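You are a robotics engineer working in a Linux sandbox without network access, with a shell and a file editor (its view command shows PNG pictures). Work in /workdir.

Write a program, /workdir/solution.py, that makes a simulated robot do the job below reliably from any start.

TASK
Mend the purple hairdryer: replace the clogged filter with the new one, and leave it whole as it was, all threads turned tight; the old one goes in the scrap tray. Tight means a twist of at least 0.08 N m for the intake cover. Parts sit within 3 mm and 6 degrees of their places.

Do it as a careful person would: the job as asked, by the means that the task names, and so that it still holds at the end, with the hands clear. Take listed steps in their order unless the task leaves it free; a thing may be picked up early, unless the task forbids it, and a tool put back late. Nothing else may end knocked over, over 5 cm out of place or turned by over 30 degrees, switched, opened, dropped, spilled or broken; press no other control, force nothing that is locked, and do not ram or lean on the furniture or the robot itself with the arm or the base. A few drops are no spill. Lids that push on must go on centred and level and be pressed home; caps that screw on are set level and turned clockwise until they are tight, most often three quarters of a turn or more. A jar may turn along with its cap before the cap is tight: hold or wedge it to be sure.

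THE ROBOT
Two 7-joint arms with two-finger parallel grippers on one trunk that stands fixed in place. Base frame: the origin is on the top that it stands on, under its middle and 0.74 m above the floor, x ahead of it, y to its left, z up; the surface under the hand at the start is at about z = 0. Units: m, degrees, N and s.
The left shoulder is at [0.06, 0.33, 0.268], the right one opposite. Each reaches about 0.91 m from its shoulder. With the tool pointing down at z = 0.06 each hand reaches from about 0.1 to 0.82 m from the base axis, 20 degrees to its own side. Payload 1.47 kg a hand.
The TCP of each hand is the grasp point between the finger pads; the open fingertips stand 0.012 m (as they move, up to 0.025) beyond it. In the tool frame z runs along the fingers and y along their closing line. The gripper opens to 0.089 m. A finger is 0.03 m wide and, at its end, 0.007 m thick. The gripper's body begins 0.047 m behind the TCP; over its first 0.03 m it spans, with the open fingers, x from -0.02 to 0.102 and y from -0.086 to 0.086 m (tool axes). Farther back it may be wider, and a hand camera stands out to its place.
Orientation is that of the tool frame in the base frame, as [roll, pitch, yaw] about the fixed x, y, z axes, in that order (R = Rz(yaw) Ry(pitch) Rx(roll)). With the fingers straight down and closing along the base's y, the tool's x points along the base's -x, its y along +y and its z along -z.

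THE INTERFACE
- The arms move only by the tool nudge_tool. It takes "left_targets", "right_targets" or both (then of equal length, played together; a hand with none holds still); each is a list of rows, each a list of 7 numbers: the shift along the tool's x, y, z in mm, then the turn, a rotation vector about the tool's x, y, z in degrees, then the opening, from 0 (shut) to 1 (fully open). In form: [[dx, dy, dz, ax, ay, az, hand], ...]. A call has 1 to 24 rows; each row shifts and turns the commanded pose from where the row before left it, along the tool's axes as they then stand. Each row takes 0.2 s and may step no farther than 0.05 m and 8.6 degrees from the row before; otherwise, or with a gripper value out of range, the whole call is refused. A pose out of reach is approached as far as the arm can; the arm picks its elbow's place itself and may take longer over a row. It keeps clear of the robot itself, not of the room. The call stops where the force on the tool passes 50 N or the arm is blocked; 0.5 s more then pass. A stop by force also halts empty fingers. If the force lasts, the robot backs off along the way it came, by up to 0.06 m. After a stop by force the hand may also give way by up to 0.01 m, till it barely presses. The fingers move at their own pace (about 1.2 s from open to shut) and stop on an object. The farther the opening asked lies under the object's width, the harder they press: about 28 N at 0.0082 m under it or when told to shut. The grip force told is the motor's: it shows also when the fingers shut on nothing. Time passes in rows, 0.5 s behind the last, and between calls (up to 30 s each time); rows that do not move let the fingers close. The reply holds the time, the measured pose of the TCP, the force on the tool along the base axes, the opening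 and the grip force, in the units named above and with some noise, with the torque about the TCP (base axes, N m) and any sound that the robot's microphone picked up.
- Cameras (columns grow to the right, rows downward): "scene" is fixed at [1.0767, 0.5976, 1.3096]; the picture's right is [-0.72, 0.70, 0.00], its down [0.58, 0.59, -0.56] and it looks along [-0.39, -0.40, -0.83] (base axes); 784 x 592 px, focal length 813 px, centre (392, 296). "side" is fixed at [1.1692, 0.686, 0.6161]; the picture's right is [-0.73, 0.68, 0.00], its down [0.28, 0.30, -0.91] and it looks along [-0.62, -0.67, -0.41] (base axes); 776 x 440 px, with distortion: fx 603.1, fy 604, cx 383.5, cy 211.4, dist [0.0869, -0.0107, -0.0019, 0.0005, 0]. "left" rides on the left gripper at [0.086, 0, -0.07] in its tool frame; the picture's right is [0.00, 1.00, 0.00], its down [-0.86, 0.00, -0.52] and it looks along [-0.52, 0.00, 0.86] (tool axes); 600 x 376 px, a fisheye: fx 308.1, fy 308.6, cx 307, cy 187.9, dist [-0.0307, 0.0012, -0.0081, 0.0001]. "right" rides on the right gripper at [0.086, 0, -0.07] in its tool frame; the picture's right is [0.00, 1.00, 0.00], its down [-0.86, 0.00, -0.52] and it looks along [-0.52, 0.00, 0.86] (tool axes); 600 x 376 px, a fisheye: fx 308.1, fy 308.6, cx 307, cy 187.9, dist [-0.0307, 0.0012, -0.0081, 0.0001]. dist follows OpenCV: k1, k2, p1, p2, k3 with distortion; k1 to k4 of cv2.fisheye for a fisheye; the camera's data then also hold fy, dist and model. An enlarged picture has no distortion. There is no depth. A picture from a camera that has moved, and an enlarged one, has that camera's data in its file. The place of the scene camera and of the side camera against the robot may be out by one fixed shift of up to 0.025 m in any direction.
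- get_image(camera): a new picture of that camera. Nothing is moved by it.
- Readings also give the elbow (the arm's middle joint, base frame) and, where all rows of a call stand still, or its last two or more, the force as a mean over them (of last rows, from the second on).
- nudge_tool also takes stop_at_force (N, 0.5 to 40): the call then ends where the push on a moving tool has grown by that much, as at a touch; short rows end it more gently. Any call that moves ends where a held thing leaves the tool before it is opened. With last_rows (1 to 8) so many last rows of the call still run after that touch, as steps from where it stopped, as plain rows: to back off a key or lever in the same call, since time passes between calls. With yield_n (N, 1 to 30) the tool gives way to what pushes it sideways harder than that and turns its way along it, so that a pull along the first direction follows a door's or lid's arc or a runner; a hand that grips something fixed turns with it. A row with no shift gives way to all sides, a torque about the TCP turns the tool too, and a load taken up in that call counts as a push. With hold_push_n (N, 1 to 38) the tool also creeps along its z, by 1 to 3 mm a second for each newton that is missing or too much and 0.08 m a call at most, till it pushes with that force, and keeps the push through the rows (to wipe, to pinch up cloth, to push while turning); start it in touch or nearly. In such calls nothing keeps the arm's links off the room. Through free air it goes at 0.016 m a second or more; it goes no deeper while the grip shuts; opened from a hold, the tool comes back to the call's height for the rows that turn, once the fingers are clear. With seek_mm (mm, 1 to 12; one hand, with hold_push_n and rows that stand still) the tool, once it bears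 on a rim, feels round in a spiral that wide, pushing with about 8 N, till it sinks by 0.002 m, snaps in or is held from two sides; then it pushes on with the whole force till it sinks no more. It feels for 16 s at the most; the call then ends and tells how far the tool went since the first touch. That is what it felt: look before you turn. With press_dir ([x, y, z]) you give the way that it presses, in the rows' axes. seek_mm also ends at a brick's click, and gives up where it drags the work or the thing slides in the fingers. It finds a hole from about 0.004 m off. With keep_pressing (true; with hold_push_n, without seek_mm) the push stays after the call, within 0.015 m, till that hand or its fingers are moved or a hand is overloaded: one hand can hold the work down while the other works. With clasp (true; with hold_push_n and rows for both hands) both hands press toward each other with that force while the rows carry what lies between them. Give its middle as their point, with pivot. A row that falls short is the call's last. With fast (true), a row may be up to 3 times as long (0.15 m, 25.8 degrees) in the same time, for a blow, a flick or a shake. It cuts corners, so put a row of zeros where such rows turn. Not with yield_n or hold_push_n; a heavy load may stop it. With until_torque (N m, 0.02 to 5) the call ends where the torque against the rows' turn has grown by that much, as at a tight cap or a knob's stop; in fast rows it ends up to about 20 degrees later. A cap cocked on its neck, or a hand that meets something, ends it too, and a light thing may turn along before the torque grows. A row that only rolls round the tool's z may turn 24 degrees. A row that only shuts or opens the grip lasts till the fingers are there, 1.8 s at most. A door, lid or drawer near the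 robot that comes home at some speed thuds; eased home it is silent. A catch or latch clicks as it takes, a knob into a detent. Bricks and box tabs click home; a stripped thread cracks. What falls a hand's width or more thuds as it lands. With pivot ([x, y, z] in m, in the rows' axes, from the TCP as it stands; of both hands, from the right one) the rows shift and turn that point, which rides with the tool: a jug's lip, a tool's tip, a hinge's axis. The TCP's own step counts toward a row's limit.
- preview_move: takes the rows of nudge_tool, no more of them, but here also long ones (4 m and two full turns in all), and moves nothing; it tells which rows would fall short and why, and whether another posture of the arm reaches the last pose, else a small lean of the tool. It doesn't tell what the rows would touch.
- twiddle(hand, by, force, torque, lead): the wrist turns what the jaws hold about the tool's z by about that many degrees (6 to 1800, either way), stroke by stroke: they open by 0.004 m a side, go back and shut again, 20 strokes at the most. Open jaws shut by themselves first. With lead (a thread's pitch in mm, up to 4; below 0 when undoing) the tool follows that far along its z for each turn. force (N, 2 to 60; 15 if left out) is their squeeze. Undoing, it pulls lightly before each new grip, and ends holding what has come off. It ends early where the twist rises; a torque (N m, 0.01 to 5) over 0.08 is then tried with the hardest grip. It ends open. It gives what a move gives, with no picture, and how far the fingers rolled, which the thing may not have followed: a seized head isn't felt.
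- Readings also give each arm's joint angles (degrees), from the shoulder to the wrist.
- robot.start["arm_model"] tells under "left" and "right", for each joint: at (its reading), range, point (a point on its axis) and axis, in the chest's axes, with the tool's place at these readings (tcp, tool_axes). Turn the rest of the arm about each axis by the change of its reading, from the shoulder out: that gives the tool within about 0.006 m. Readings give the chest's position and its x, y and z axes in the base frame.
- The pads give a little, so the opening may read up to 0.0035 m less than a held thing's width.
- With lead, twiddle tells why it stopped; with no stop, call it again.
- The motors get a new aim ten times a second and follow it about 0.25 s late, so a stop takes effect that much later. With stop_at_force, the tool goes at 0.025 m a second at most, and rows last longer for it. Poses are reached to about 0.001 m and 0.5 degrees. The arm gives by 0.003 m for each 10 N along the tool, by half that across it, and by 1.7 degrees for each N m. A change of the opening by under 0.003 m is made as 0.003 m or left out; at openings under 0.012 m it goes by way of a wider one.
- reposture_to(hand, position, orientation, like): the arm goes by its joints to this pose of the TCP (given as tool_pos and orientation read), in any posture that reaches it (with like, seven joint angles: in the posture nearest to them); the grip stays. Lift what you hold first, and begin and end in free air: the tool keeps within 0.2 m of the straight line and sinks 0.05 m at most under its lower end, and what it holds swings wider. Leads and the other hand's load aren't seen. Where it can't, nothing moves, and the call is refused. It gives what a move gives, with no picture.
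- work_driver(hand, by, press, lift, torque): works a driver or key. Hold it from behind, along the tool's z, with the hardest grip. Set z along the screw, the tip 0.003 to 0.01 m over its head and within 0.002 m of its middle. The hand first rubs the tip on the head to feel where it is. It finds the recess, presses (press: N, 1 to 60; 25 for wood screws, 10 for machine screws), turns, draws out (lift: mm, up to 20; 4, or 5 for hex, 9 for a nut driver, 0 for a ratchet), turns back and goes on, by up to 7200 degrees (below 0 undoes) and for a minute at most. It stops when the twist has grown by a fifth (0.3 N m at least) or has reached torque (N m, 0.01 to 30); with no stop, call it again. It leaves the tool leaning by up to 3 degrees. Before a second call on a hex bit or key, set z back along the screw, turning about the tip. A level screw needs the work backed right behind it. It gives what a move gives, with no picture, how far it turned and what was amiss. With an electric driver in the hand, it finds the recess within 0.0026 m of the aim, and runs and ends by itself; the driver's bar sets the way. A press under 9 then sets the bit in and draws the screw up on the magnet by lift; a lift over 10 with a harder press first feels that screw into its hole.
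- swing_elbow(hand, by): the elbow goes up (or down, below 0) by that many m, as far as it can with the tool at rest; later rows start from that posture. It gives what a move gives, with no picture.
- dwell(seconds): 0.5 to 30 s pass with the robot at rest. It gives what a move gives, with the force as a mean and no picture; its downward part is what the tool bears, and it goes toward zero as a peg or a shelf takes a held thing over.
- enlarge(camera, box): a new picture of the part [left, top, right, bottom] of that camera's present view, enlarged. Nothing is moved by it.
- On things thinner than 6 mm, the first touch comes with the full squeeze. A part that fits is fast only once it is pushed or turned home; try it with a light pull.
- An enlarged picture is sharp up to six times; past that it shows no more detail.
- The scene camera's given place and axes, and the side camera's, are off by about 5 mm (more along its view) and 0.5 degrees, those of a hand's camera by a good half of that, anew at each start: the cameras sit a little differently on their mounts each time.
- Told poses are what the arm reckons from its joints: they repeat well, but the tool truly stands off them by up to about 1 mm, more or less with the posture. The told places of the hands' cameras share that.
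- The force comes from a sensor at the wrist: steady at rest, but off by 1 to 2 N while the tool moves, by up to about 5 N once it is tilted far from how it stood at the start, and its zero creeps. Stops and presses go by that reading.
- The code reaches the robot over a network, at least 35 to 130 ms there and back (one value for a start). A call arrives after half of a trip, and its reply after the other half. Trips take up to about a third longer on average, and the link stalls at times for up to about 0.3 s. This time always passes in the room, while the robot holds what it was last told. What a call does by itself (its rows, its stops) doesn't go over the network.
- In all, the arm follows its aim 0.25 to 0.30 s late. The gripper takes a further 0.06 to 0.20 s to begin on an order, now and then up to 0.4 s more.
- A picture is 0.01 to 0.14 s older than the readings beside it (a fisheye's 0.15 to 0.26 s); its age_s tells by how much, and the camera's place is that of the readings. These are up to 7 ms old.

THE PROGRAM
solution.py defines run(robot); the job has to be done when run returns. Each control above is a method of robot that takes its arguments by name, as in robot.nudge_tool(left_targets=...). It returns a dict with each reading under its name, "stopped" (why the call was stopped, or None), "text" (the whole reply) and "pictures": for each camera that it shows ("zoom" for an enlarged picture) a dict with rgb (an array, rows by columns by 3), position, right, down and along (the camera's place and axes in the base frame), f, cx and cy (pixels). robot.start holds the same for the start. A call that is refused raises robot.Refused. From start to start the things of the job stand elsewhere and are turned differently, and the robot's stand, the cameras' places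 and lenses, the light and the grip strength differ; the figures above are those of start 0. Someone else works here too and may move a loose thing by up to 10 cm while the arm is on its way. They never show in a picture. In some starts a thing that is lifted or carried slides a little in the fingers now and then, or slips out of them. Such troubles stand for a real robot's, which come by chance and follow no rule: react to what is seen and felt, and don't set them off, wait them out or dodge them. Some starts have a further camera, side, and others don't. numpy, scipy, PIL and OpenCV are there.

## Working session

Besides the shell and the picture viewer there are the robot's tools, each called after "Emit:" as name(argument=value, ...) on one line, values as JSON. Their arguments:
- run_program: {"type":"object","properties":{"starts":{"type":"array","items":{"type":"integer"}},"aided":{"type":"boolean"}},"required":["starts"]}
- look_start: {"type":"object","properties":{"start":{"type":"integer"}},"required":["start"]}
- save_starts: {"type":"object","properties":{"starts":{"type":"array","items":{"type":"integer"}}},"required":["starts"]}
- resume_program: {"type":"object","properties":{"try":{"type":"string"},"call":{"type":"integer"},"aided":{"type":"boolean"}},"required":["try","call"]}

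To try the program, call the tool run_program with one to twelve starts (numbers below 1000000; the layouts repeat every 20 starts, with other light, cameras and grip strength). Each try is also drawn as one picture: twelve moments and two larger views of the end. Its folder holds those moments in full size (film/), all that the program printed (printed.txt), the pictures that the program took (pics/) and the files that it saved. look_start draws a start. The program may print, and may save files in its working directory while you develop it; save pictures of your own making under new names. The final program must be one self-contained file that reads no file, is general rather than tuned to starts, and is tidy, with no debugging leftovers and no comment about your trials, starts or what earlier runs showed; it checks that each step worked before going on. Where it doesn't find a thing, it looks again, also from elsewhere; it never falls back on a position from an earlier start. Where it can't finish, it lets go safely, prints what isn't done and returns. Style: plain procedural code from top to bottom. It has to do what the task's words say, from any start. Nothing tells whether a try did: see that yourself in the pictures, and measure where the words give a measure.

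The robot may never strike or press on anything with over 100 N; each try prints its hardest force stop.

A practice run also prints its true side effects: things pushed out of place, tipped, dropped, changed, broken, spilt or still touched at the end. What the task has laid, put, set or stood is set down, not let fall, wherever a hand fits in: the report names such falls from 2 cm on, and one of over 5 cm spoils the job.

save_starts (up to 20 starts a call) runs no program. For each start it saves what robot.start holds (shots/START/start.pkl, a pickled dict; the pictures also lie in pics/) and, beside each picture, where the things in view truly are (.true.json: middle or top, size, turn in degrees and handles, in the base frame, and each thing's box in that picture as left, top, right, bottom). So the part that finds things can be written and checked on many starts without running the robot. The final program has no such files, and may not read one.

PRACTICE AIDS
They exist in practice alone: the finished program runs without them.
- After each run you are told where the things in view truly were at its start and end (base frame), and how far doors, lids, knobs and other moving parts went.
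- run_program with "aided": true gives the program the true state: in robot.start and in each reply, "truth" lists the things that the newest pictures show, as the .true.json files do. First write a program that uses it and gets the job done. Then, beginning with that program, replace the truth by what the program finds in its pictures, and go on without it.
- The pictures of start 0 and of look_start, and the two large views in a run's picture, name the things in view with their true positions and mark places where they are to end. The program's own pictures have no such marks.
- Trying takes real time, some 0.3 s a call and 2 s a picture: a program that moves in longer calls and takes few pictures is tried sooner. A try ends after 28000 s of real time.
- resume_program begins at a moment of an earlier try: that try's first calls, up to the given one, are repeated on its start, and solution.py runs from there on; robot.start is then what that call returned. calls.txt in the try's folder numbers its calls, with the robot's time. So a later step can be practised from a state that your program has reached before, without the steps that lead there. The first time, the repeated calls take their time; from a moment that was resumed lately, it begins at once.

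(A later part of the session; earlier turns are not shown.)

```bash
cd /workdir && wc -l src/*.py && cat src/a_head.py && cat src/d_look.py
```

```text
   58 src/a_head.py
  539 src/b_vision.py
  320 src/c_motion.py
  277 src/d_look.py
  559 src/e_job.py
   84 src/z_dev.py
 1837 total
"""Replaces the intake filter of the purple hairdryer.

The dryer stands nose down in its holder. From the top, its intake holds a screw cover, a lint
screen and the filter. All three are squat cylinders, so each is measured by fitting a circle
to its top face in the pictures of a hand camera. Lengths are in m and angles in degrees.
"""
from collections import namedtuple
from itertools import product
from types import SimpleNamespace

import cv2
import numpy as np
from scipy.optimize import least_squares
from scipy.spatial.transform import Rotation

# ring: radius of the circle that is seen on the top face; collar: height of a filter's end cap;
# depth: how far the fingertips go past the top face in a grip; seat: height of the top face in
# the dryer, from that of the tight cover; entry and past: how far above its seat the part begins
# to go over or into the dryer, and is past every rim that it could catch on.
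Part = namedtuple("Part", "name width height ring collar depth seat entry past")
COVER = Part("intake cover", 0.057, 0.0325, 0.0245, 0, 0.0255, 0, 0.029, 0.0075)
SCREEN = Part("lint screen", 0.0455, 0.0123, 0.0177, 0, 0.0145, -0.0044, 0.011, 0.0055)
OLD_FILTER = Part("clogged filter", 0.039, 0.026, 0.0159, 0.0037, 0.0127, -0.0065, 0.012, 0.009)
NEW_FILTER = OLD_FILTER._replace(name="new filter", depth=0.019)
FAN_HUB = Part("fan hub", 0.011, 0, 0.0058, 0, 0, -0.0325, 0, 0)
PARTS = {part.name: part for part in (COVER, SCREEN, OLD_FILTER, NEW_FILTER)}
STACK = SCREEN._replace(name="lint screen with the old filter in it", height=0.0281)
BEVEL = 0.0013
PLAY = 0.0035

# The middle of a part's top face, and the direction in which that face looks.
Face = namedtuple("Face", "top axis")
# How well a face fits a picture (up to 1), and the pixels of the edges that lie on it.
Fit = namedtuple("Fit", "score face pixels")
# A pose of a hand: axis points from the fingertips to the wrist, and yaw is not wrapped.
Pose = namedtuple("Pose", "position yaw axis")
# The opening asked of a hand, the part that it holds, and that part's face in the tool's frame.
Hold = namedtuple("Hold", "opening held grip")

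UP = np.array([0.0, 0.0, 1.0])
SIDE = {"left": 1, "right": -1}
FULL_OPENING = 0.089
CAMERA_PLACE = np.array([0.086, 0.0, -0.07])
EASY_POSTURE = [0, -20, 0, 100, 0, 90, 0]
TRAVEL_HEIGHT = 0.27
MEETING_POINT = np.array([0.42, 0.0, 0.36])
TABLE_HEIGHT = 0.006
DRYER_HEIGHT = 0.19
TRAY_HEIGHT = 0.024
TIGHT_TORQUE = 0.13


class Setback(Exception):
    """Something went amiss that another attempt may put right."""


class Stuck(Exception):
    """The job cannot go on."""


# ---------------------------------------------------------------- looking

def photograph(cell, camera):
    picture = cell.robot.get_image(camera=camera)["pictures"][camera]
    return remounted(picture, cell.mount_error[camera]) if camera in SIDE else picture


def fixed_pictures(cell):
    return [photograph(cell, camera) for camera in cell.robot.start["pictures"]
            if camera not in SIDE]


def overview(cell):
    """Parks both hands, and takes a picture with every camera."""
    for _ in SIDE:
        park(cell)
        switch_hands(cell)
    return [cell.robot.get_image(camera=camera)["pictures"][camera]
            for camera in cell.robot.start["pictures"]]


def hand_camera(cell):
    """The data of the working hand's camera where it is now, without taking a picture."""
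    start, pose = cell.robot.start, tool_pose(cell)
    picture = start["pictures"][cell.hand]
    turn = rotation(pose) * Rotation.from_euler(
        "xyz", start[f"{cell.hand}_orientation"], degrees=True).inv()
    right, down, along = turn.apply(camera_axes(picture).T)
    position = pose.position + turn.apply(picture["position"] - start[f"{cell.hand}_tool_pos"])
    return dict(picture, position=position, right=right, down=down, along=along)


def close_up(cell, point, radius):
    """An enlarged picture of what lies around a point, or None if that is out of view."""
    camera = hand_camera(cell)
    sight = unit(camera["position"] - point)
    outline = project(camera, point + radius * circle(12) @ across(sight))
    size = camera["rgb"].shape[1::-1]
    low, high = np.clip([outline.min(axis=0), outline.max(axis=0)], 0, size).astype(int)
    if min(high - low) < 20:
        return None
    reply = cell.robot.enlarge(camera=cell.hand, box=[*low.tolist(), *high.tolist()])
    return remounted(reply["pictures"]["zoom"], cell.mount_error[cell.hand])


def in_dryer(cell, face):
    return apart(face.top, cell.intake) < 0.03 and face.top[2] > cell.intake[2] - 0.04


def other_places(cell, part):
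    """Where the other parts were last seen on the table."""
    return [face.top for other, face in cell.seen.items() if other != part and face.top[2] < 0.1]


def measure(cell, part, guess, half):
    """The face of a part that the hand camera sees within half of a guess, or None."""
    picture = close_up(cell, guess.top, half + part.width / 2 + 0.008)
    if part is cell.held:
        sunk, hinge = False, rotation(tool_pose(cell)).apply([0, 1, 0])
    else:
        sunk, hinge = cell.intake is not None and in_dryer(cell, guess), None
    return picture and fit_face(picture, part, guess, half, sunk, hinge).face


def measure_on_table(cell, part, place, half):
    """The face of a part within half of a place on the table, upright or fallen, or None."""
    guess = Face(np.array([*place[:2], TABLE_HEIGHT + part.height]), UP)
    picture = close_up(cell, guess.top, half + part.width / 2 + 0.008)
    if not picture:
        return None
    fits = [fit_face(picture, part, guess, half)]
    if fits[0].score < 0.6 and part in cell.seen:
        fits.append(fit_fallen(picture, part, place, half))
    fits = [fit for fit in fits if fit.face and all(
        apart(middle_of(part, fit.face), other) > 0.025 for other in other_places(cell, part))]
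    return max(fits, key=lambda fit: fit.score).face if fits else None


def sight_room(cell, pose, point):
    """By how much the hand camera sees past the dryer to a point on the table, up to 0.03."""
    if cell.intake is None or point[2] > 0.1:
        return 0.03
    sight = unit(pose.position + rotation(pose).apply(CAMERA_PLACE) - point)
    offsets = np.cross(dryer_points(cell) - point, sight)
    return min(round(np.linalg.norm(offsets, axis=1).min(), 2), 0.03)


def look_down_on(cell, point):
    """Takes the hand to where its camera has a good view of a point, from a side not yet tried."""
    if wound_up(cell):
        park(cell)
    base, way = shoulder(cell.hand), level_way(outward(cell.hand, point))
    position = roomy(cell, base + max(apart(point, base), 0.25) * way,
                     max(TRAVEL_HEIGHT, point[2] + 0.11))
    yaws = yaws_at(cell, position)
    if apart(position, point) > 0.05:
        aside = level_way(bearing(point - position))
        yaws = [yaw for yaw in yaws if abs(level_way(yaw) @ aside) < 0.3]
    poses = [Pose(position, yaw, UP) for yaw in yaws[::2]]
    for pose in sorted(poses, key=lambda pose: -sight_room(cell, pose, point)
                       - 0.0005 * min(novelty(cell, pose, 360), 70)):
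        if reachable(cell, route(cell, pose)):
            travel(cell, pose)
            return True
    return False


def inspect(cell, part, guess):
    """Looks at a guess from above, from two sides if need be. Returns the part's face or None."""
    if not 0.2 < apart(guess.top, shoulder(cell.hand)) < 0.7:
        use_hand(cell, hands_for(guess.top)[0])
    for _ in range(2):
        if not look_down_on(cell, guess.top):
            break
        if guess.top[2] < 0.1:
            face = measure_on_table(cell, part, guess.top, 0.035)
        else:
            face = measure(cell, part, guess, 0.035)
        if face:
            return face
        cell.failures.append(tool_pose(cell))
    return None


def views(cell, middle):
    """Yields sets of wide pictures of the table: from where the hand is, then from elsewhere."""
    yield [photograph(cell, cell.hand)] + fixed_pictures(cell)
    for angle in (0, 180, 90, -90):
        point = middle + 0.16 * level_way(angle)
        use_hand(cell, hands_for(point)[0])
        if look_down_on(cell, np.array([*point[:2], 0.28])):
            yield [photograph(cell, cell.hand)] + fixed_pictures(cell)


def places_to_try(cell, part, height):
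    """Yields lists of places for a part: first where the table has changed, then by its looks."""
    if part in cell.seen and height < 0.1:
        known = other_places(cell, part) + [cell.intake]
        places = changed_places(cell.first_overview, overview(cell), known)
        yield [np.array([*place[:2], height]) for place in places]
    middle = np.array([0.42, 0.0, height])
    for pictures in views(cell, middle):
        yield likeliest(pictures, part, middle, 0.45)


def search(cell, part, height):
    """Looks all over the table for a part whose top is about that high."""
    tried = []
    for places in places_to_try(cell, part, height):
        places = [place for place in places if place[0] > 0.06
                  and 0.19 < min(apart(place, shoulder(hand)) for hand in SIDE) < 0.85
                  and all(apart(place, other) > 0.02 for other in tried)]
        for place in places[:4]:
            tried.append(place)
            face = inspect(cell, part, Face(place, UP))
            if face:
                return face
    raise Stuck(f"the {part.name} is nowhere to be seen")


def locate(cell, part):
    """The face of a part: where it was last seen, or else wherever it is on the table."""
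    face = inspect(cell, part, cell.seen[part]) if part in cell.seen else None
    cell.seen[part] = face or search(cell, part, TABLE_HEIGHT + part.height)
    return cell.seen[part]


def tray_below(cell, guess):
    """Looks at a guess from above. Returns the middle of the tray if that is near."""
    if not look_down_on(cell, guess):
        return None
    trays = trays_in(photograph(cell, cell.hand), guess, 0.2)
    return min(trays, key=lambda tray: apart(tray, guess), default=None)


def search_tray(cell):
    middle = np.array([0.35, 0.0, 0.0])
    for pictures in views(cell, middle):
        guesses = [tray for picture in pictures for tray in trays_in(picture, middle, 0.55)]
        for guess in sorted(guesses, key=np.linalg.norm)[:3]:
            use_hand(cell, hands_for(guess, cell.intake)[0])
            tray = tray_below(cell, guess)
            if tray is not None:
                return tray
    raise Stuck("the scrap tray is nowhere to be seen")


def locate_tray(cell):
    """The middle of the scrap tray: where it was last seen, or else wherever it is."""
    tray = None if cell.tray is None else tray_below(cell, cell.tray)
    cell.tray = search_tray(cell) if tray is None else tray
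    return cell.tray


def feel_height(cell, top, force):
    """The height of a face, where the shut fingers press on it with a force (N)."""
    pose = Pose(top + fingertip(0) * UP, yaws_at(cell, top)[0], UP)
    cell.opening = 0.0
    travel(cell, shifted(pose, 0.015 * UP))
    touched = move(cell, shifted(pose, -(0.012 + 0.0008 * force) * UP), stride=0.001, touch=force)
    height = tool_pose(cell).position[2] - fingertip(0)
    move(cell, shifted(pose, 0.02 * UP))
    if not touched:
        raise Setback("the fingers did not find what they felt for")
    return height


def calibrate(cell):
    """Finds how the hand's camera sits on its mount, from views of the cover from all sides.

    Returns the middle of the cover's top, and a wide picture from each side.
    """
    cell.mount_error[cell.hand] = np.zeros(6)
    face = inspect(cell, COVER, cell.seen[COVER]) or search(cell, COVER, DRYER_HEIGHT)
    top = np.array([*face.top[:2], feel_height(cell, face.top, 2)])
    cell.opening = FULL_OPENING
    move(cell, shifted(tool_pose(cell), 0.01 * UP))
    way = 1 if yaws_at(cell, top)[0] > outward(cell.hand, top) else -1
    turns = way * np.array([135, 45, -45, -135]) * 0.85 ** (len(cell.failures) % 3)
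    rings, wide = [], []
    for turn, height in zip(turns, (0.025, 0.11, 0.025, 0.11)):
        move(cell, Pose(top + height * UP, outward(cell.hand, top) + turn, UP))
        wide.append(photograph(cell, cell.hand))
        picture = close_up(cell, top, 0.05)
        fit = fit_face(picture, COVER, Face(top, UP), 0.015)
        if fit.score > 0.5 and tilt(fit.face.axis) < 8:
            rings.append((picture, fit.pixels))
    if len(rings) < 3:
        fail(cell, "the cover was not seen from enough sides")

    def misses(values):
        face = Face(top + [*values[6:8], 0], UP)
        return np.concatenate(
            [ring_misses(remounted(picture, values[:6]), pixels, face, COVER.ring) / 0.0003
             for picture, pixels in rings] + [values[:3] / 0.003, values[3:6] / 0.006])

    fit = least_squares(misses, np.zeros(8), x_scale=0.001)
    if np.std(fit.fun) > 1:
        fail(cell, "the views of the cover do not agree")
    cell.mount_error[cell.hand] = fit.x[:6]
    return top + [*fit.x[6:], 0], [remounted(picture, fit.x[:6]) for picture in wide]


def get_bearings(cell, hand):
    """Calibrates a hand's camera, and notes how the dryer stands and where there is room."""
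    use_hand(cell, hand)
    cell.intake, pictures = calibrate(cell)
    cell.seen[COVER] = Face(cell.intake, UP)
    cell.handle = handle_way(pictures, cell.intake)
    cell.survey += pictures
    return True


def free_spot(cell, part):
    """A place on the table for a part, with room around it and in easy reach."""
    step = 0.004
    grid = plane_grid(Face(np.array([*cell.intake[:2], 0.004]), UP), 0.32, step)

    def distances(point):
        return np.linalg.norm(grid[..., :2] - point[:2], axis=-1)

    room = np.max([free_room(picture, grid, step) for picture in cell.survey], axis=0)
    for other, face in cell.seen.items():
        if other.name != part.name:
            room = np.minimum(room, 0.8 * (distances(face.top) - other.width / 2))
    stretch = np.maximum(np.abs(distances(shoulder(cell.hand)) - 0.45) - 0.15, 0)
    for _ in range(3):
        score = np.minimum(room, 0.08) - 0.5 * stretch - 0.05 * distances(cell.intake)
        spot = grid.reshape(-1, 3)[score.argmax()]
        look_down_on(cell, spot)
        room_now = free_room(photograph(cell, cell.hand), grid, step)
        if room_now.flat[score.argmax()] > 0.03:
            break
        room = np.where(distances(spot) < 0.06, room_now, room)
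    return spot
```

```bash
cd /workdir && cat src/e_job.py
```

```text
# ---------------------------------------------------------------- handling parts

def fingertip(width):
    """How far the fingertips stand beyond the TCP at an opening."""
    return float(np.interp(width, (0, 0.039, 0.046, 0.057, 0.089),
                           (0.025, 0.0243, 0.0235, 0.0215, 0.012)))


def grasp_pose(part, face, yaw, axis):
    """The pose in which the fingers, along axis, take a part by the upper end of its wall."""
    depth = part.depth if face.top[2] > 0.1 else min(part.depth, part.height - 0.0015)
    tips = face.top - depth * face.axis
    corner = 0.015 * np.linalg.norm(np.cross(axis, face.axis))
    return Pose(tips + 0.5 * corner * face.axis + fingertip(part.width) * axis, yaw, axis)


def plan_grasp(cell, part, face):
    """Picks a hand and a pose for gripping a part, or None; the hand leans only if it has to."""
    axis = face.axis if tilt(face.axis) > 4 else UP
    face = Face(face.top, axis)
    hands = sorted(hands_for(face.top, cell.intake), key=lambda hand: not (
        hand == cell.hand and 0.22 < apart(face.top, shoulder(hand)) < 0.68))
    for angles in ((0,), (12, 24, 36)):
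        for hand in hands:
            use_hand(cell, hand)
            yaws = yaws_at(cell, face.top) if angles == (0,) else [outward(hand, face.top)]
            poses = [grasp_pose(part, face, yaw, leaning) for yaw in yaws
                     for leaning in leaning_axes(cell, face.top, axis, angles)]
            pose = best_pose(cell, part, poses, part.width + 0.025)
            if pose:
                return pose
    return None


def measure_again(cell, part, half):
    face = measure(cell, part, cell.seen[part], half)
    if not face:
        fail(cell, f"the {part.name} is no longer seen where it was")
    cell.seen[part] = face
    return face


def hover_over(cell, part):
    """Measures a part from close above, where its tilt shows well; returns a pose to grip it."""
    for _ in range(3):
        planned = cell.seen[part]
        pose = plan_grasp(cell, part, planned)
        if not pose:
            rescue(cell, part)
            raise Setback(f"the {part.name} stood where it is hard to get at")
        cell.opening = min(part.width + 0.025, FULL_OPENING)
        travel(cell, shifted(pose, 0.045 * pose.axis))
        if np.linalg.norm(measure_again(cell, part, 0.015).axis - planned.axis) < 0.07:
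            break
    return grasp_pose(part, cell.seen[part], pose.yaw, pose.axis)


def reach_around(cell, part):
    """Brings the open fingers down on both sides of a part; returns its face in their frame."""
    pose = hover_over(cell, part)
    move(cell, shifted(pose, 0.025 * pose.axis))
    feel_along(cell, pose)
    call(cell, "dwell", seconds=0.5)
    pose = grasp_pose(part, measure_again(cell, part, 0.008), pose.yaw, pose.axis)
    settle(cell, pose, touch=5)
    face = cell.seen[part]
    return in_tool_frame(pose, Face(face.top, face.axis if tilt(face.axis) > 4 else UP))


def check_grip(cell, part):
    if not gripping(cell) or abs(reading(cell, "gripper_width") - part.width) > 0.004:
        raise Setback(f"the fingers do not hold the {part.name}")


def in_tool_frame(pose, face):
    back = rotation(pose).inv()
    return Face(back.apply(face.top - pose.position), back.apply(face.axis))


def in_base_frame(pose, face):
    turn = rotation(pose)
    return Face(pose.position + turn.apply(face.top), turn.apply(face.axis))


def grasp(cell, part, grip):
    """Shuts the fingers on a part that is between them, as grip tells."""
    set_opening(cell, part.width - 0.005)
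    check_grip(cell, part)
    cell.held, cell.grip = part, grip


def lift(cell, part, grip):
    grasp(cell, part, grip)
    if in_dryer(cell, cell.seen[part]):
        now = tool_pose(cell)
        if move(cell, shifted(now, (part.entry + 0.003) * UP), stride=0.002, touch=4):
            move(cell, now, stride=0.002, touch=6)
            let_go(cell, part)
            raise Setback(f"the {part.name} sits so tight that the dryer would come up with it")
    back_out(cell)


def pick_up(cell, part):
    lift(cell, part, reach_around(cell, part))


def measure_held(cell, part, exact):
    """The face of the held part, in the frame of the tool.

    If it cannot be made out and need not be exact, it is taken to sit as it was gripped.
    """
    check_grip(cell, part)
    pose = tool_pose(cell)
    guess = in_base_frame(pose, cell.grip)
    face = measure(cell, part, guess, 0.012) if part.ring else None
    if face:
        axis = face.axis if np.linalg.norm(face.axis - guess.axis) > 0.03 else guess.axis
        cell.grip = in_tool_frame(pose, Face(face.top, axis))
    elif exact:
        fail(cell, f"the {part.name} was not seen well between the fingers")
    return cell.grip


def pose_for(held, target, yaw):
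    """The pose of the hand that brings the held face onto a target face."""
    turn = rotation(Pose(None, yaw, UP))
    turn = lean_to(target.axis) * lean_to(turn.apply(held.axis)).inv() * turn
    return pose_of(target.top - turn.apply(held.top), turn, yaw)


def let_go(cell, part):
    """Opens the fingers where they are, and draws the hand back."""
    set_opening(cell, part.width + 0.014)
    cell.held = None
    back_out(cell)


def lower_onto(cell, part, target, gap, depth, leans=(0,), force=3):
    """Carries the held part to gap above a target, and lowers it till it bears on something.

    Returns how far above the target that is, or None if it is still free at depth below.
    """
    exact = in_dryer(cell, target)
    held = measure_held(cell, part, exact)
    for axis in leaning_axes(cell, target.top, UP, leans):
        poses = [pose_for(held, Face(target.top, axis), yaw) for yaw in yaws_at(cell, target.top)]
        pose = best_pose(cell, part, poses, part.width + 0.014)
        if pose:
            break
    else:
        raise Setback(f"the {cell.hand} hand does not reach the place for the {part.name}")
    cell.seen[PARTS[part.name]] = target
    travel(cell, shifted(pose, gap * UP))
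    pose = pose_for(measure_held(cell, part, exact), Face(target.top, axis), pose.yaw)
    settle(cell, shifted(pose, gap * UP), touch=3)
    if not move(cell, shifted(pose, -depth * UP), stride=0.0012, touch=force):
        return None
    return tool_pose(cell).position[2] - pose.position[2]


def lower_onto_table(cell, part):
    """Lowers the held part where the table is free; returns how far above it the part bears."""
    target = Face(free_spot(cell, part) + part.height * UP, UP)
    height = lower_onto(cell, part, target, 0.026, 0.012, (0, 10))
    if height is None:
        raise Setback(f"the {part.name} did not come to rest on the table")
    return height


def put_down(cell, part):
    lower_onto_table(cell, part)
    let_go(cell, part)


def empty_hands(cell):
    """Sets down what either hand holds."""
    if cell.held:
        put_down(cell, cell.held)
    if cell.idle.held:
        park(cell)
        switch_hands(cell)
        put_down(cell, cell.held)


def holding(cell, part):
    """Whether the working hand holds a part. Whatever else is held is set down first."""
    if cell.idle.held or cell.held is not part:
        empty_hands(cell)
    return cell.held is part


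def meet(cell, part, face):
    """Holds out a part for the other hand, which grips it and becomes the working one.

    The face to be gripped is given in the tool's frame. The second hand comes level from
    its own side, with its fingers across those of the first.
    """
    side, way = SIDE[cell.hand], 1 if face.axis[0] > -0.6 else -1
    lean = min(np.arctan2(face.axis[2], way * face.axis[0]), np.pi / 2)
    pose = Pose(np.zeros(3), -90 * side * way, np.array([0, side * np.sin(lean), np.cos(lean)]))
    pose = shifted(pose, MEETING_POINT - in_base_frame(pose, face).top)
    back_out(cell)
    come_level(cell, pose)
    check_grip(cell, cell.held)
    face = in_base_frame(tool_pose(cell), face)
    switch_hands(cell)
    cell.opening = min(part.width + 0.025, 0.075)
    pose = grasp_pose(part, face, 0, face.axis)
    come_level(cell, shifted(pose, 0.03 * pose.axis))
    feel_along(cell, pose, touch=5)
    grasp(cell, part, in_tool_frame(tool_pose(cell), face))


def pull_apart(cell):
    """Has the other hand draw the old filter out of the screen that is held."""
    top, axis = cell.grip
    set_opening(cell, SCREEN.width - 0.01)
    meet(cell, OLD_FILTER, Face(top - (SCREEN.seat - FAN_HUB.seat) * axis, -axis))
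    now = tool_pose(cell)
    if move(cell, shifted(now, 0.02 * now.axis), stride=0.002, touch=12):
        let_go(cell, OLD_FILTER)
        raise Setback("the old filter does not come out of the screen")
    park(cell)
    switch_hands(cell)
    back_out(cell)


def hand_over(cell, part, offered, face):
    """Passes what is held to the other hand, which grips it as a part by the offered face.

    Both faces are given in the tool's frame; the second is returned in that of the new hand.
    """
    meet(cell, part, offered)
    taker = tool_pose(cell)
    switch_hands(cell)
    giver = tool_pose(cell)
    set_opening(cell, cell.opening + 0.025)
    cell.held = None
    move(cell, shifted(giver, 0.05 * giver.axis))
    park(cell)
    switch_hands(cell)
    back_out(cell)
    return in_tool_frame(taker, in_base_frame(giver, face))


def stand_in(part, **changes):
    """What a hand is taken to hold that has a part by anything but its top."""
    return part._replace(ring=0, **changes)


def set_right(cell, part, face):
    """Passes a fallen part, held by its wall, from hand to hand till it is held by its top."""
    body, foot = fallen_body(part), OLD_FILTER if part is SCREEN else part
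    by_foot = stand_in(part, width=foot.width, height=body.height, depth=foot.depth)
    while cell.held is not part:
        offered = max(face, foot_of(body, face), key=lambda end: end.axis @ [-0.35, 0, 1])
        face = hand_over(cell, part if offered is face or part.collar else by_foot, offered, face)


def width_between(body, face, pose):
    """How wide a body is between the fingers: they take a lying one by its wall or its ends."""
    return body.height if abs(in_tool_frame(pose, face).axis[1]) > 0.7 else body.width


def plan_rescue(cell, part, body, face):
    """Picks a hand and a pose for taking a part on the table by its middle, however it lies.

    The hand leans only if it has to, and a lying part is taken by its wall rather than its ends.
    """
    middle, choices = middle_of(body, face), [range(0, 360, 30)]
    if lying(face):
        choices = [180], [0], [90, 270], [160, 200, -20, 20], [70, 110, 250, 290]
    for leans, turns, hand in product(([0], [-33, 33]), choices, hands_for(middle)):
        use_hand(cell, hand)
        away, poses = outward(hand, middle), []
        for lean, turn in product(leans, turns):
            yaw = away + wrap(bearing(face.axis) + turn - away)
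            axis = unit(UP - np.tan(np.radians(lean)) * level_way(yaw))
            poses.append(Pose(middle + 0.008 * axis, yaw, axis))
        pose = best_pose(cell, part, poses, width_between(body, face, poses[0]) + 0.02)
        if pose:
            return pose
    return None


def feel_table(cell, pose):
    """Follows the open fingers in past a pose till they touch the table; returns its height."""
    travel(cell, shifted(pose, 0.1 * pose.axis))
    move(cell, shifted(pose, -0.02 * pose.axis), stride=0.002, touch=4)
    now = tool_pose(cell)
    corners = [[side, 0, fingertip(cell.opening)] for side in (-0.015, 0.015)]
    floor = now.position[2] + rotation(now).apply(corners)[:, 2].min()
    if floor > 0.022:
        fail(cell, "the fingers met something above the table")
    return floor


def rescue(cell, part):
    """Takes up a part that has fallen over or is hard to get at, and gets it the right way up."""
    face = cell.seen[part]
    body = fallen_body(part) if fallen(face) else part
    pose = None if in_dryer(cell, face) else plan_rescue(cell, part, body, face)
    if not pose:
        trouble, cell.failures = Setback if cell.failures else Stuck, []
        raise trouble(f"neither hand reaches the {part.name}")
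    middle, width = middle_of(body, face), width_between(body, face, pose)
    cell.opening = width + 0.02
    floor = feel_table(cell, pose)
    gap = max(0.003, 0.75 * body.width - fingertip(width)) if lying(face) else 0.003
    rise = fingertip(width) - fingertip(cell.opening) + gap
    move(cell, shifted(tool_pose(cell), rise * pose.axis))
    middle[2] += floor - TABLE_HEIGHT if fallen(face) else 0
    middle, axis = np.array(in_tool_frame(tool_pose(cell), Face(middle, face.axis))) * [1, 0, 1]
    grasp(cell, stand_in(part, width=width, height=body.width),
          Face(middle - body.width / 2 * UP, -UP))
    back_out(cell)
    if fallen(face) and width == body.width:
        set_right(cell, part, Face(middle + body.height / 2 * unit(axis), unit(axis)))


def check_upright(cell, part):
    if fallen(cell.seen[part]):
        rescue(cell, part)
        raise Setback(f"the {part.name} had fallen over")


# ---------------------------------------------------------------- the steps of the job
# Each step looks at how things stand. It returns True if its aim is reached; otherwise it acts
# once and is called again.

def seat(cell, part):
    return Face(cell.intake + part.seat * UP, UP)


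def unscrew(cell):
    """Turns the cover off its thread, and lifts it."""
    grip = reach_around(cell, COVER)
    for _ in range(3):
        reply = call(cell, "twiddle", hand=cell.hand, by=-1080, lead=-2, force=15)
        if "come off" in reply["text"]:
            lift(cell, COVER, grip)
            return
    raise Setback("the cover has not come off")


def take_off(cell, part):
    """Gets the cover or the screen off the dryer and onto the table, with nothing under it."""
    if not holding(cell, part):
        face = locate(cell, part)
        check_upright(cell, part)
        if face.top[2] < part.height + 0.014:
            return True
        if part is COVER and in_dryer(cell, face):
            unscrew(cell)
        else:
            pick_up(cell, part)
    if lower_onto_table(cell, part) > 0.009 and part is SCREEN:
        pull_apart(cell)
    else:
        let_go(cell, part)
    return False


def scrap(cell, part):
    """Gets the old filter into the scrap tray."""
    if not holding(cell, part):
        middle = middle_of(part, locate(cell, part))
        if middle[2] < 0.028 and apart(middle, locate_tray(cell)) < 0.04:
            return True
        check_upright(cell, part)
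        use_hand(cell, hands_for(middle, cell.tray)[0])
        pick_up(cell, part)
    target = Face(np.array([*locate_tray(cell)[:2], 0.004 + part.height]), UP)
    if holding(cell, part):
        height = lower_onto(cell, part, target, TRAY_HEIGHT + 0.006, 0.008, (0, 8, 16))
        if height is None or height > 0.01:
            raise Setback("the old filter did not come to rest in the tray")
        let_go(cell, part)
    return False


def find_in_dryer(cell, part):
    """The face of the uppermost part in the open dryer; notes it if the dryer has been moved."""
    guess = seat(cell, part)
    picture = close_up(cell, guess.top, 0.045)
    face = picture and fit_face(picture, part, guess, 0.02, sunk=True).face
    if not face or abs(face.top[2] - guess.top[2]) > 0.012 or tilt(face.axis) > 10:
        fail(cell, f"the {part.name} is not seen in the dryer")
    top = at_height(picture, face, guess.top[2]).top
    if apart(top, cell.intake) > PLAY:
        cell.intake = top - part.seat * UP
    return Face(top, UP)


def press_home(cell, part):
    """Presses a part that has entered its seat down, harder only if it has to be."""
    for force in (15, 25, 36):
        above = feel_height(cell, seat(cell, part).top, force) - seat(cell, part).top[2]
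        if above < 0.001:
            break
    if abs(above) > 0.0025:
        raise Setback(f"the {part.name} is felt {1000 * above:.0f} mm above its seat")
    cell.opening = FULL_OPENING
    move(cell, shifted(tool_pose(cell), 0.005 * UP))
    if part is NEW_FILTER:
        cell.seen[part] = find_in_dryer(cell, part)


def insert(cell, part):
    """Lowers the held part into its seat; if it catches on a rim, tries a little to each side.

    The screen goes over the filter, which has some play in the dryer.
    """
    middle = seat(cell, part).top
    if part is SCREEN and apart(cell.seen[NEW_FILTER].top, middle) < PLAY:
        middle[:2] = cell.seen[NEW_FILTER].top[:2]
    for way in [(0, 0), *circle(6)[[0, 3, 1, 4, 2, 5]]]:
        target = Face(middle + 0.0012 * np.array([*way, 0]), UP)
        height = lower_onto(cell, part, target, part.entry + 0.004, 0.002,
                            force=9 if part is NEW_FILTER else 4)
        if height is None or height < part.past:
            let_go(cell, part)
            return
        move(cell, shifted(tool_pose(cell), (part.entry + 0.004 - height) * UP), stride=0.005)
    fail(cell, f"the {part.name} keeps catching above its seat")


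def sits_in_seat(cell, part):
    """Whether a part on the dryer has entered its seat; the filter and the screen go home."""
    hover_over(cell, part)
    face = cell.seen[part]
    above, slant = face.top[2] - seat(cell, part).top[2], tilt(face.axis)
    if apart(face.top, cell.intake) > 0.006:
        return False
    if part is COVER:
        return slant < 4 and above < part.past
    if slant > 15 or above > part.entry:
        return False
    if part is NEW_FILTER or slant > 4 or above > 0.002:
        press_home(cell, part)
    return True


def put_on(cell, part, below):
    """Gets a part into its seat in the dryer, on top of the part below."""
    if not holding(cell, part):
        if in_dryer(cell, locate(cell, part)) and sits_in_seat(cell, part):
            return True
        check_upright(cell, part)
        pick_up(cell, part)
    look_down_on(cell, cell.intake)
    find_in_dryer(cell, below)
    insert(cell, part)
    return False


def screw_on(cell):
    """Gets the cover onto its thread and turns it tight; if it jams too high, off again."""
    if not put_on(cell, COVER, SCREEN):
        return False
    reach_around(cell, COVER)
    for _ in range(3):
        reply = call(cell, "twiddle", hand=cell.hand, by=1080, lead=2, force=15,
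                     torque=TIGHT_TORQUE)
        if "stopped:" in reply["text"]:
            break
    let_go(cell, COVER)
    above = feel_height(cell, locate(cell, COVER).top, 2) - cell.intake[2]
    if above > 0.0015:
        unscrew(cell)
    return above <= 0.0015 and "rose to the torque asked for" in reply["text"]


def recover(cell):
    """Gets the hand clear after a setback, with the part if it still has a good hold on it."""
    if cell.held and not gripping(cell):
        cell.held = None
    if not cell.held:
        set_opening(cell, max(cell.opening, reading(cell, "gripper_width") + 0.01))
    back_out(cell)
    if wound_up(cell):
        park(cell)


def persist(cell, step, *arguments):
    """Repeats a step till it sees its aim reached; after many setbacks, with empty hands."""
    cell.failures = []
    setbacks = recovered = 0
    for _ in range(16):
        try:
            if recovered < setbacks:
                recover(cell)
                recovered = setbacks
                if setbacks % 4 == 0:
                    empty_hands(cell)
            if step(cell, *arguments):
                return
        except (Setback, cell.robot.Refused) as setback:
            print(f"  trying again: {setback}")
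            setbacks += 1
    raise Stuck("too many attempts have failed")


def withdraw(cell):
    """Takes the hand away from the work."""
    park(cell)
    return True


def find_things(cell):
    """Parks the hands, and finds the dryer, the new filter and the tray."""
    cell.first_overview = overview(cell)
    cell.seen[COVER] = search(cell, COVER, DRYER_HEIGHT)
    for hand in reversed(hands_for(cell.seen[COVER].top)):
        persist(cell, get_bearings, hand)
    locate(cell, NEW_FILTER)
    locate_tray(cell)
    for part in (SCREEN, OLD_FILTER):
        cell.seen[part] = seat(cell, part)
    return True


def give_up(cell):
    """Sets down what the hands hold, and takes them away."""
    for _ in range(4):
        try:
            recover(cell)
            empty_hands(cell)
            park(cell)
            return
        except Exception as trouble:
            print(f"  while letting go: {trouble}")


def run(robot):
    cell = SimpleNamespace(
        robot=robot, readings=dict(robot.start),
        hand="left", opening=FULL_OPENING, held=None, grip=None,
        idle=Hold(FULL_OPENING, None, None), mount_error={hand: np.zeros(6) for hand in SIDE},
        seen={}, first_overview=None, survey=[], intake=None, handle=None, tray=None, failures=[])
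    steps = [("find the dryer, the new filter and the tray", find_things),
             ("unscrew the intake cover", take_off, COVER),
             ("lift off the lint screen", take_off, SCREEN),
             ("lay the clogged filter in the scrap tray", scrap, OLD_FILTER),
             ("put in the new filter", put_on, NEW_FILTER, FAN_HUB),
             ("put back the lint screen", put_on, SCREEN, NEW_FILTER),
             ("screw the intake cover on tight", screw_on),
             ("take the hands clear", withdraw)]
    for number, (name, *step) in enumerate(steps):
        try:
            persist(cell, *step)
        except Exception as trouble:
            print(f"Stopped, because {trouble}.")
            give_up(cell)
            print("Not done: " + "; ".join(entry[0] for entry in steps[number:]))
            return
        print(f"Done: {name}")
```

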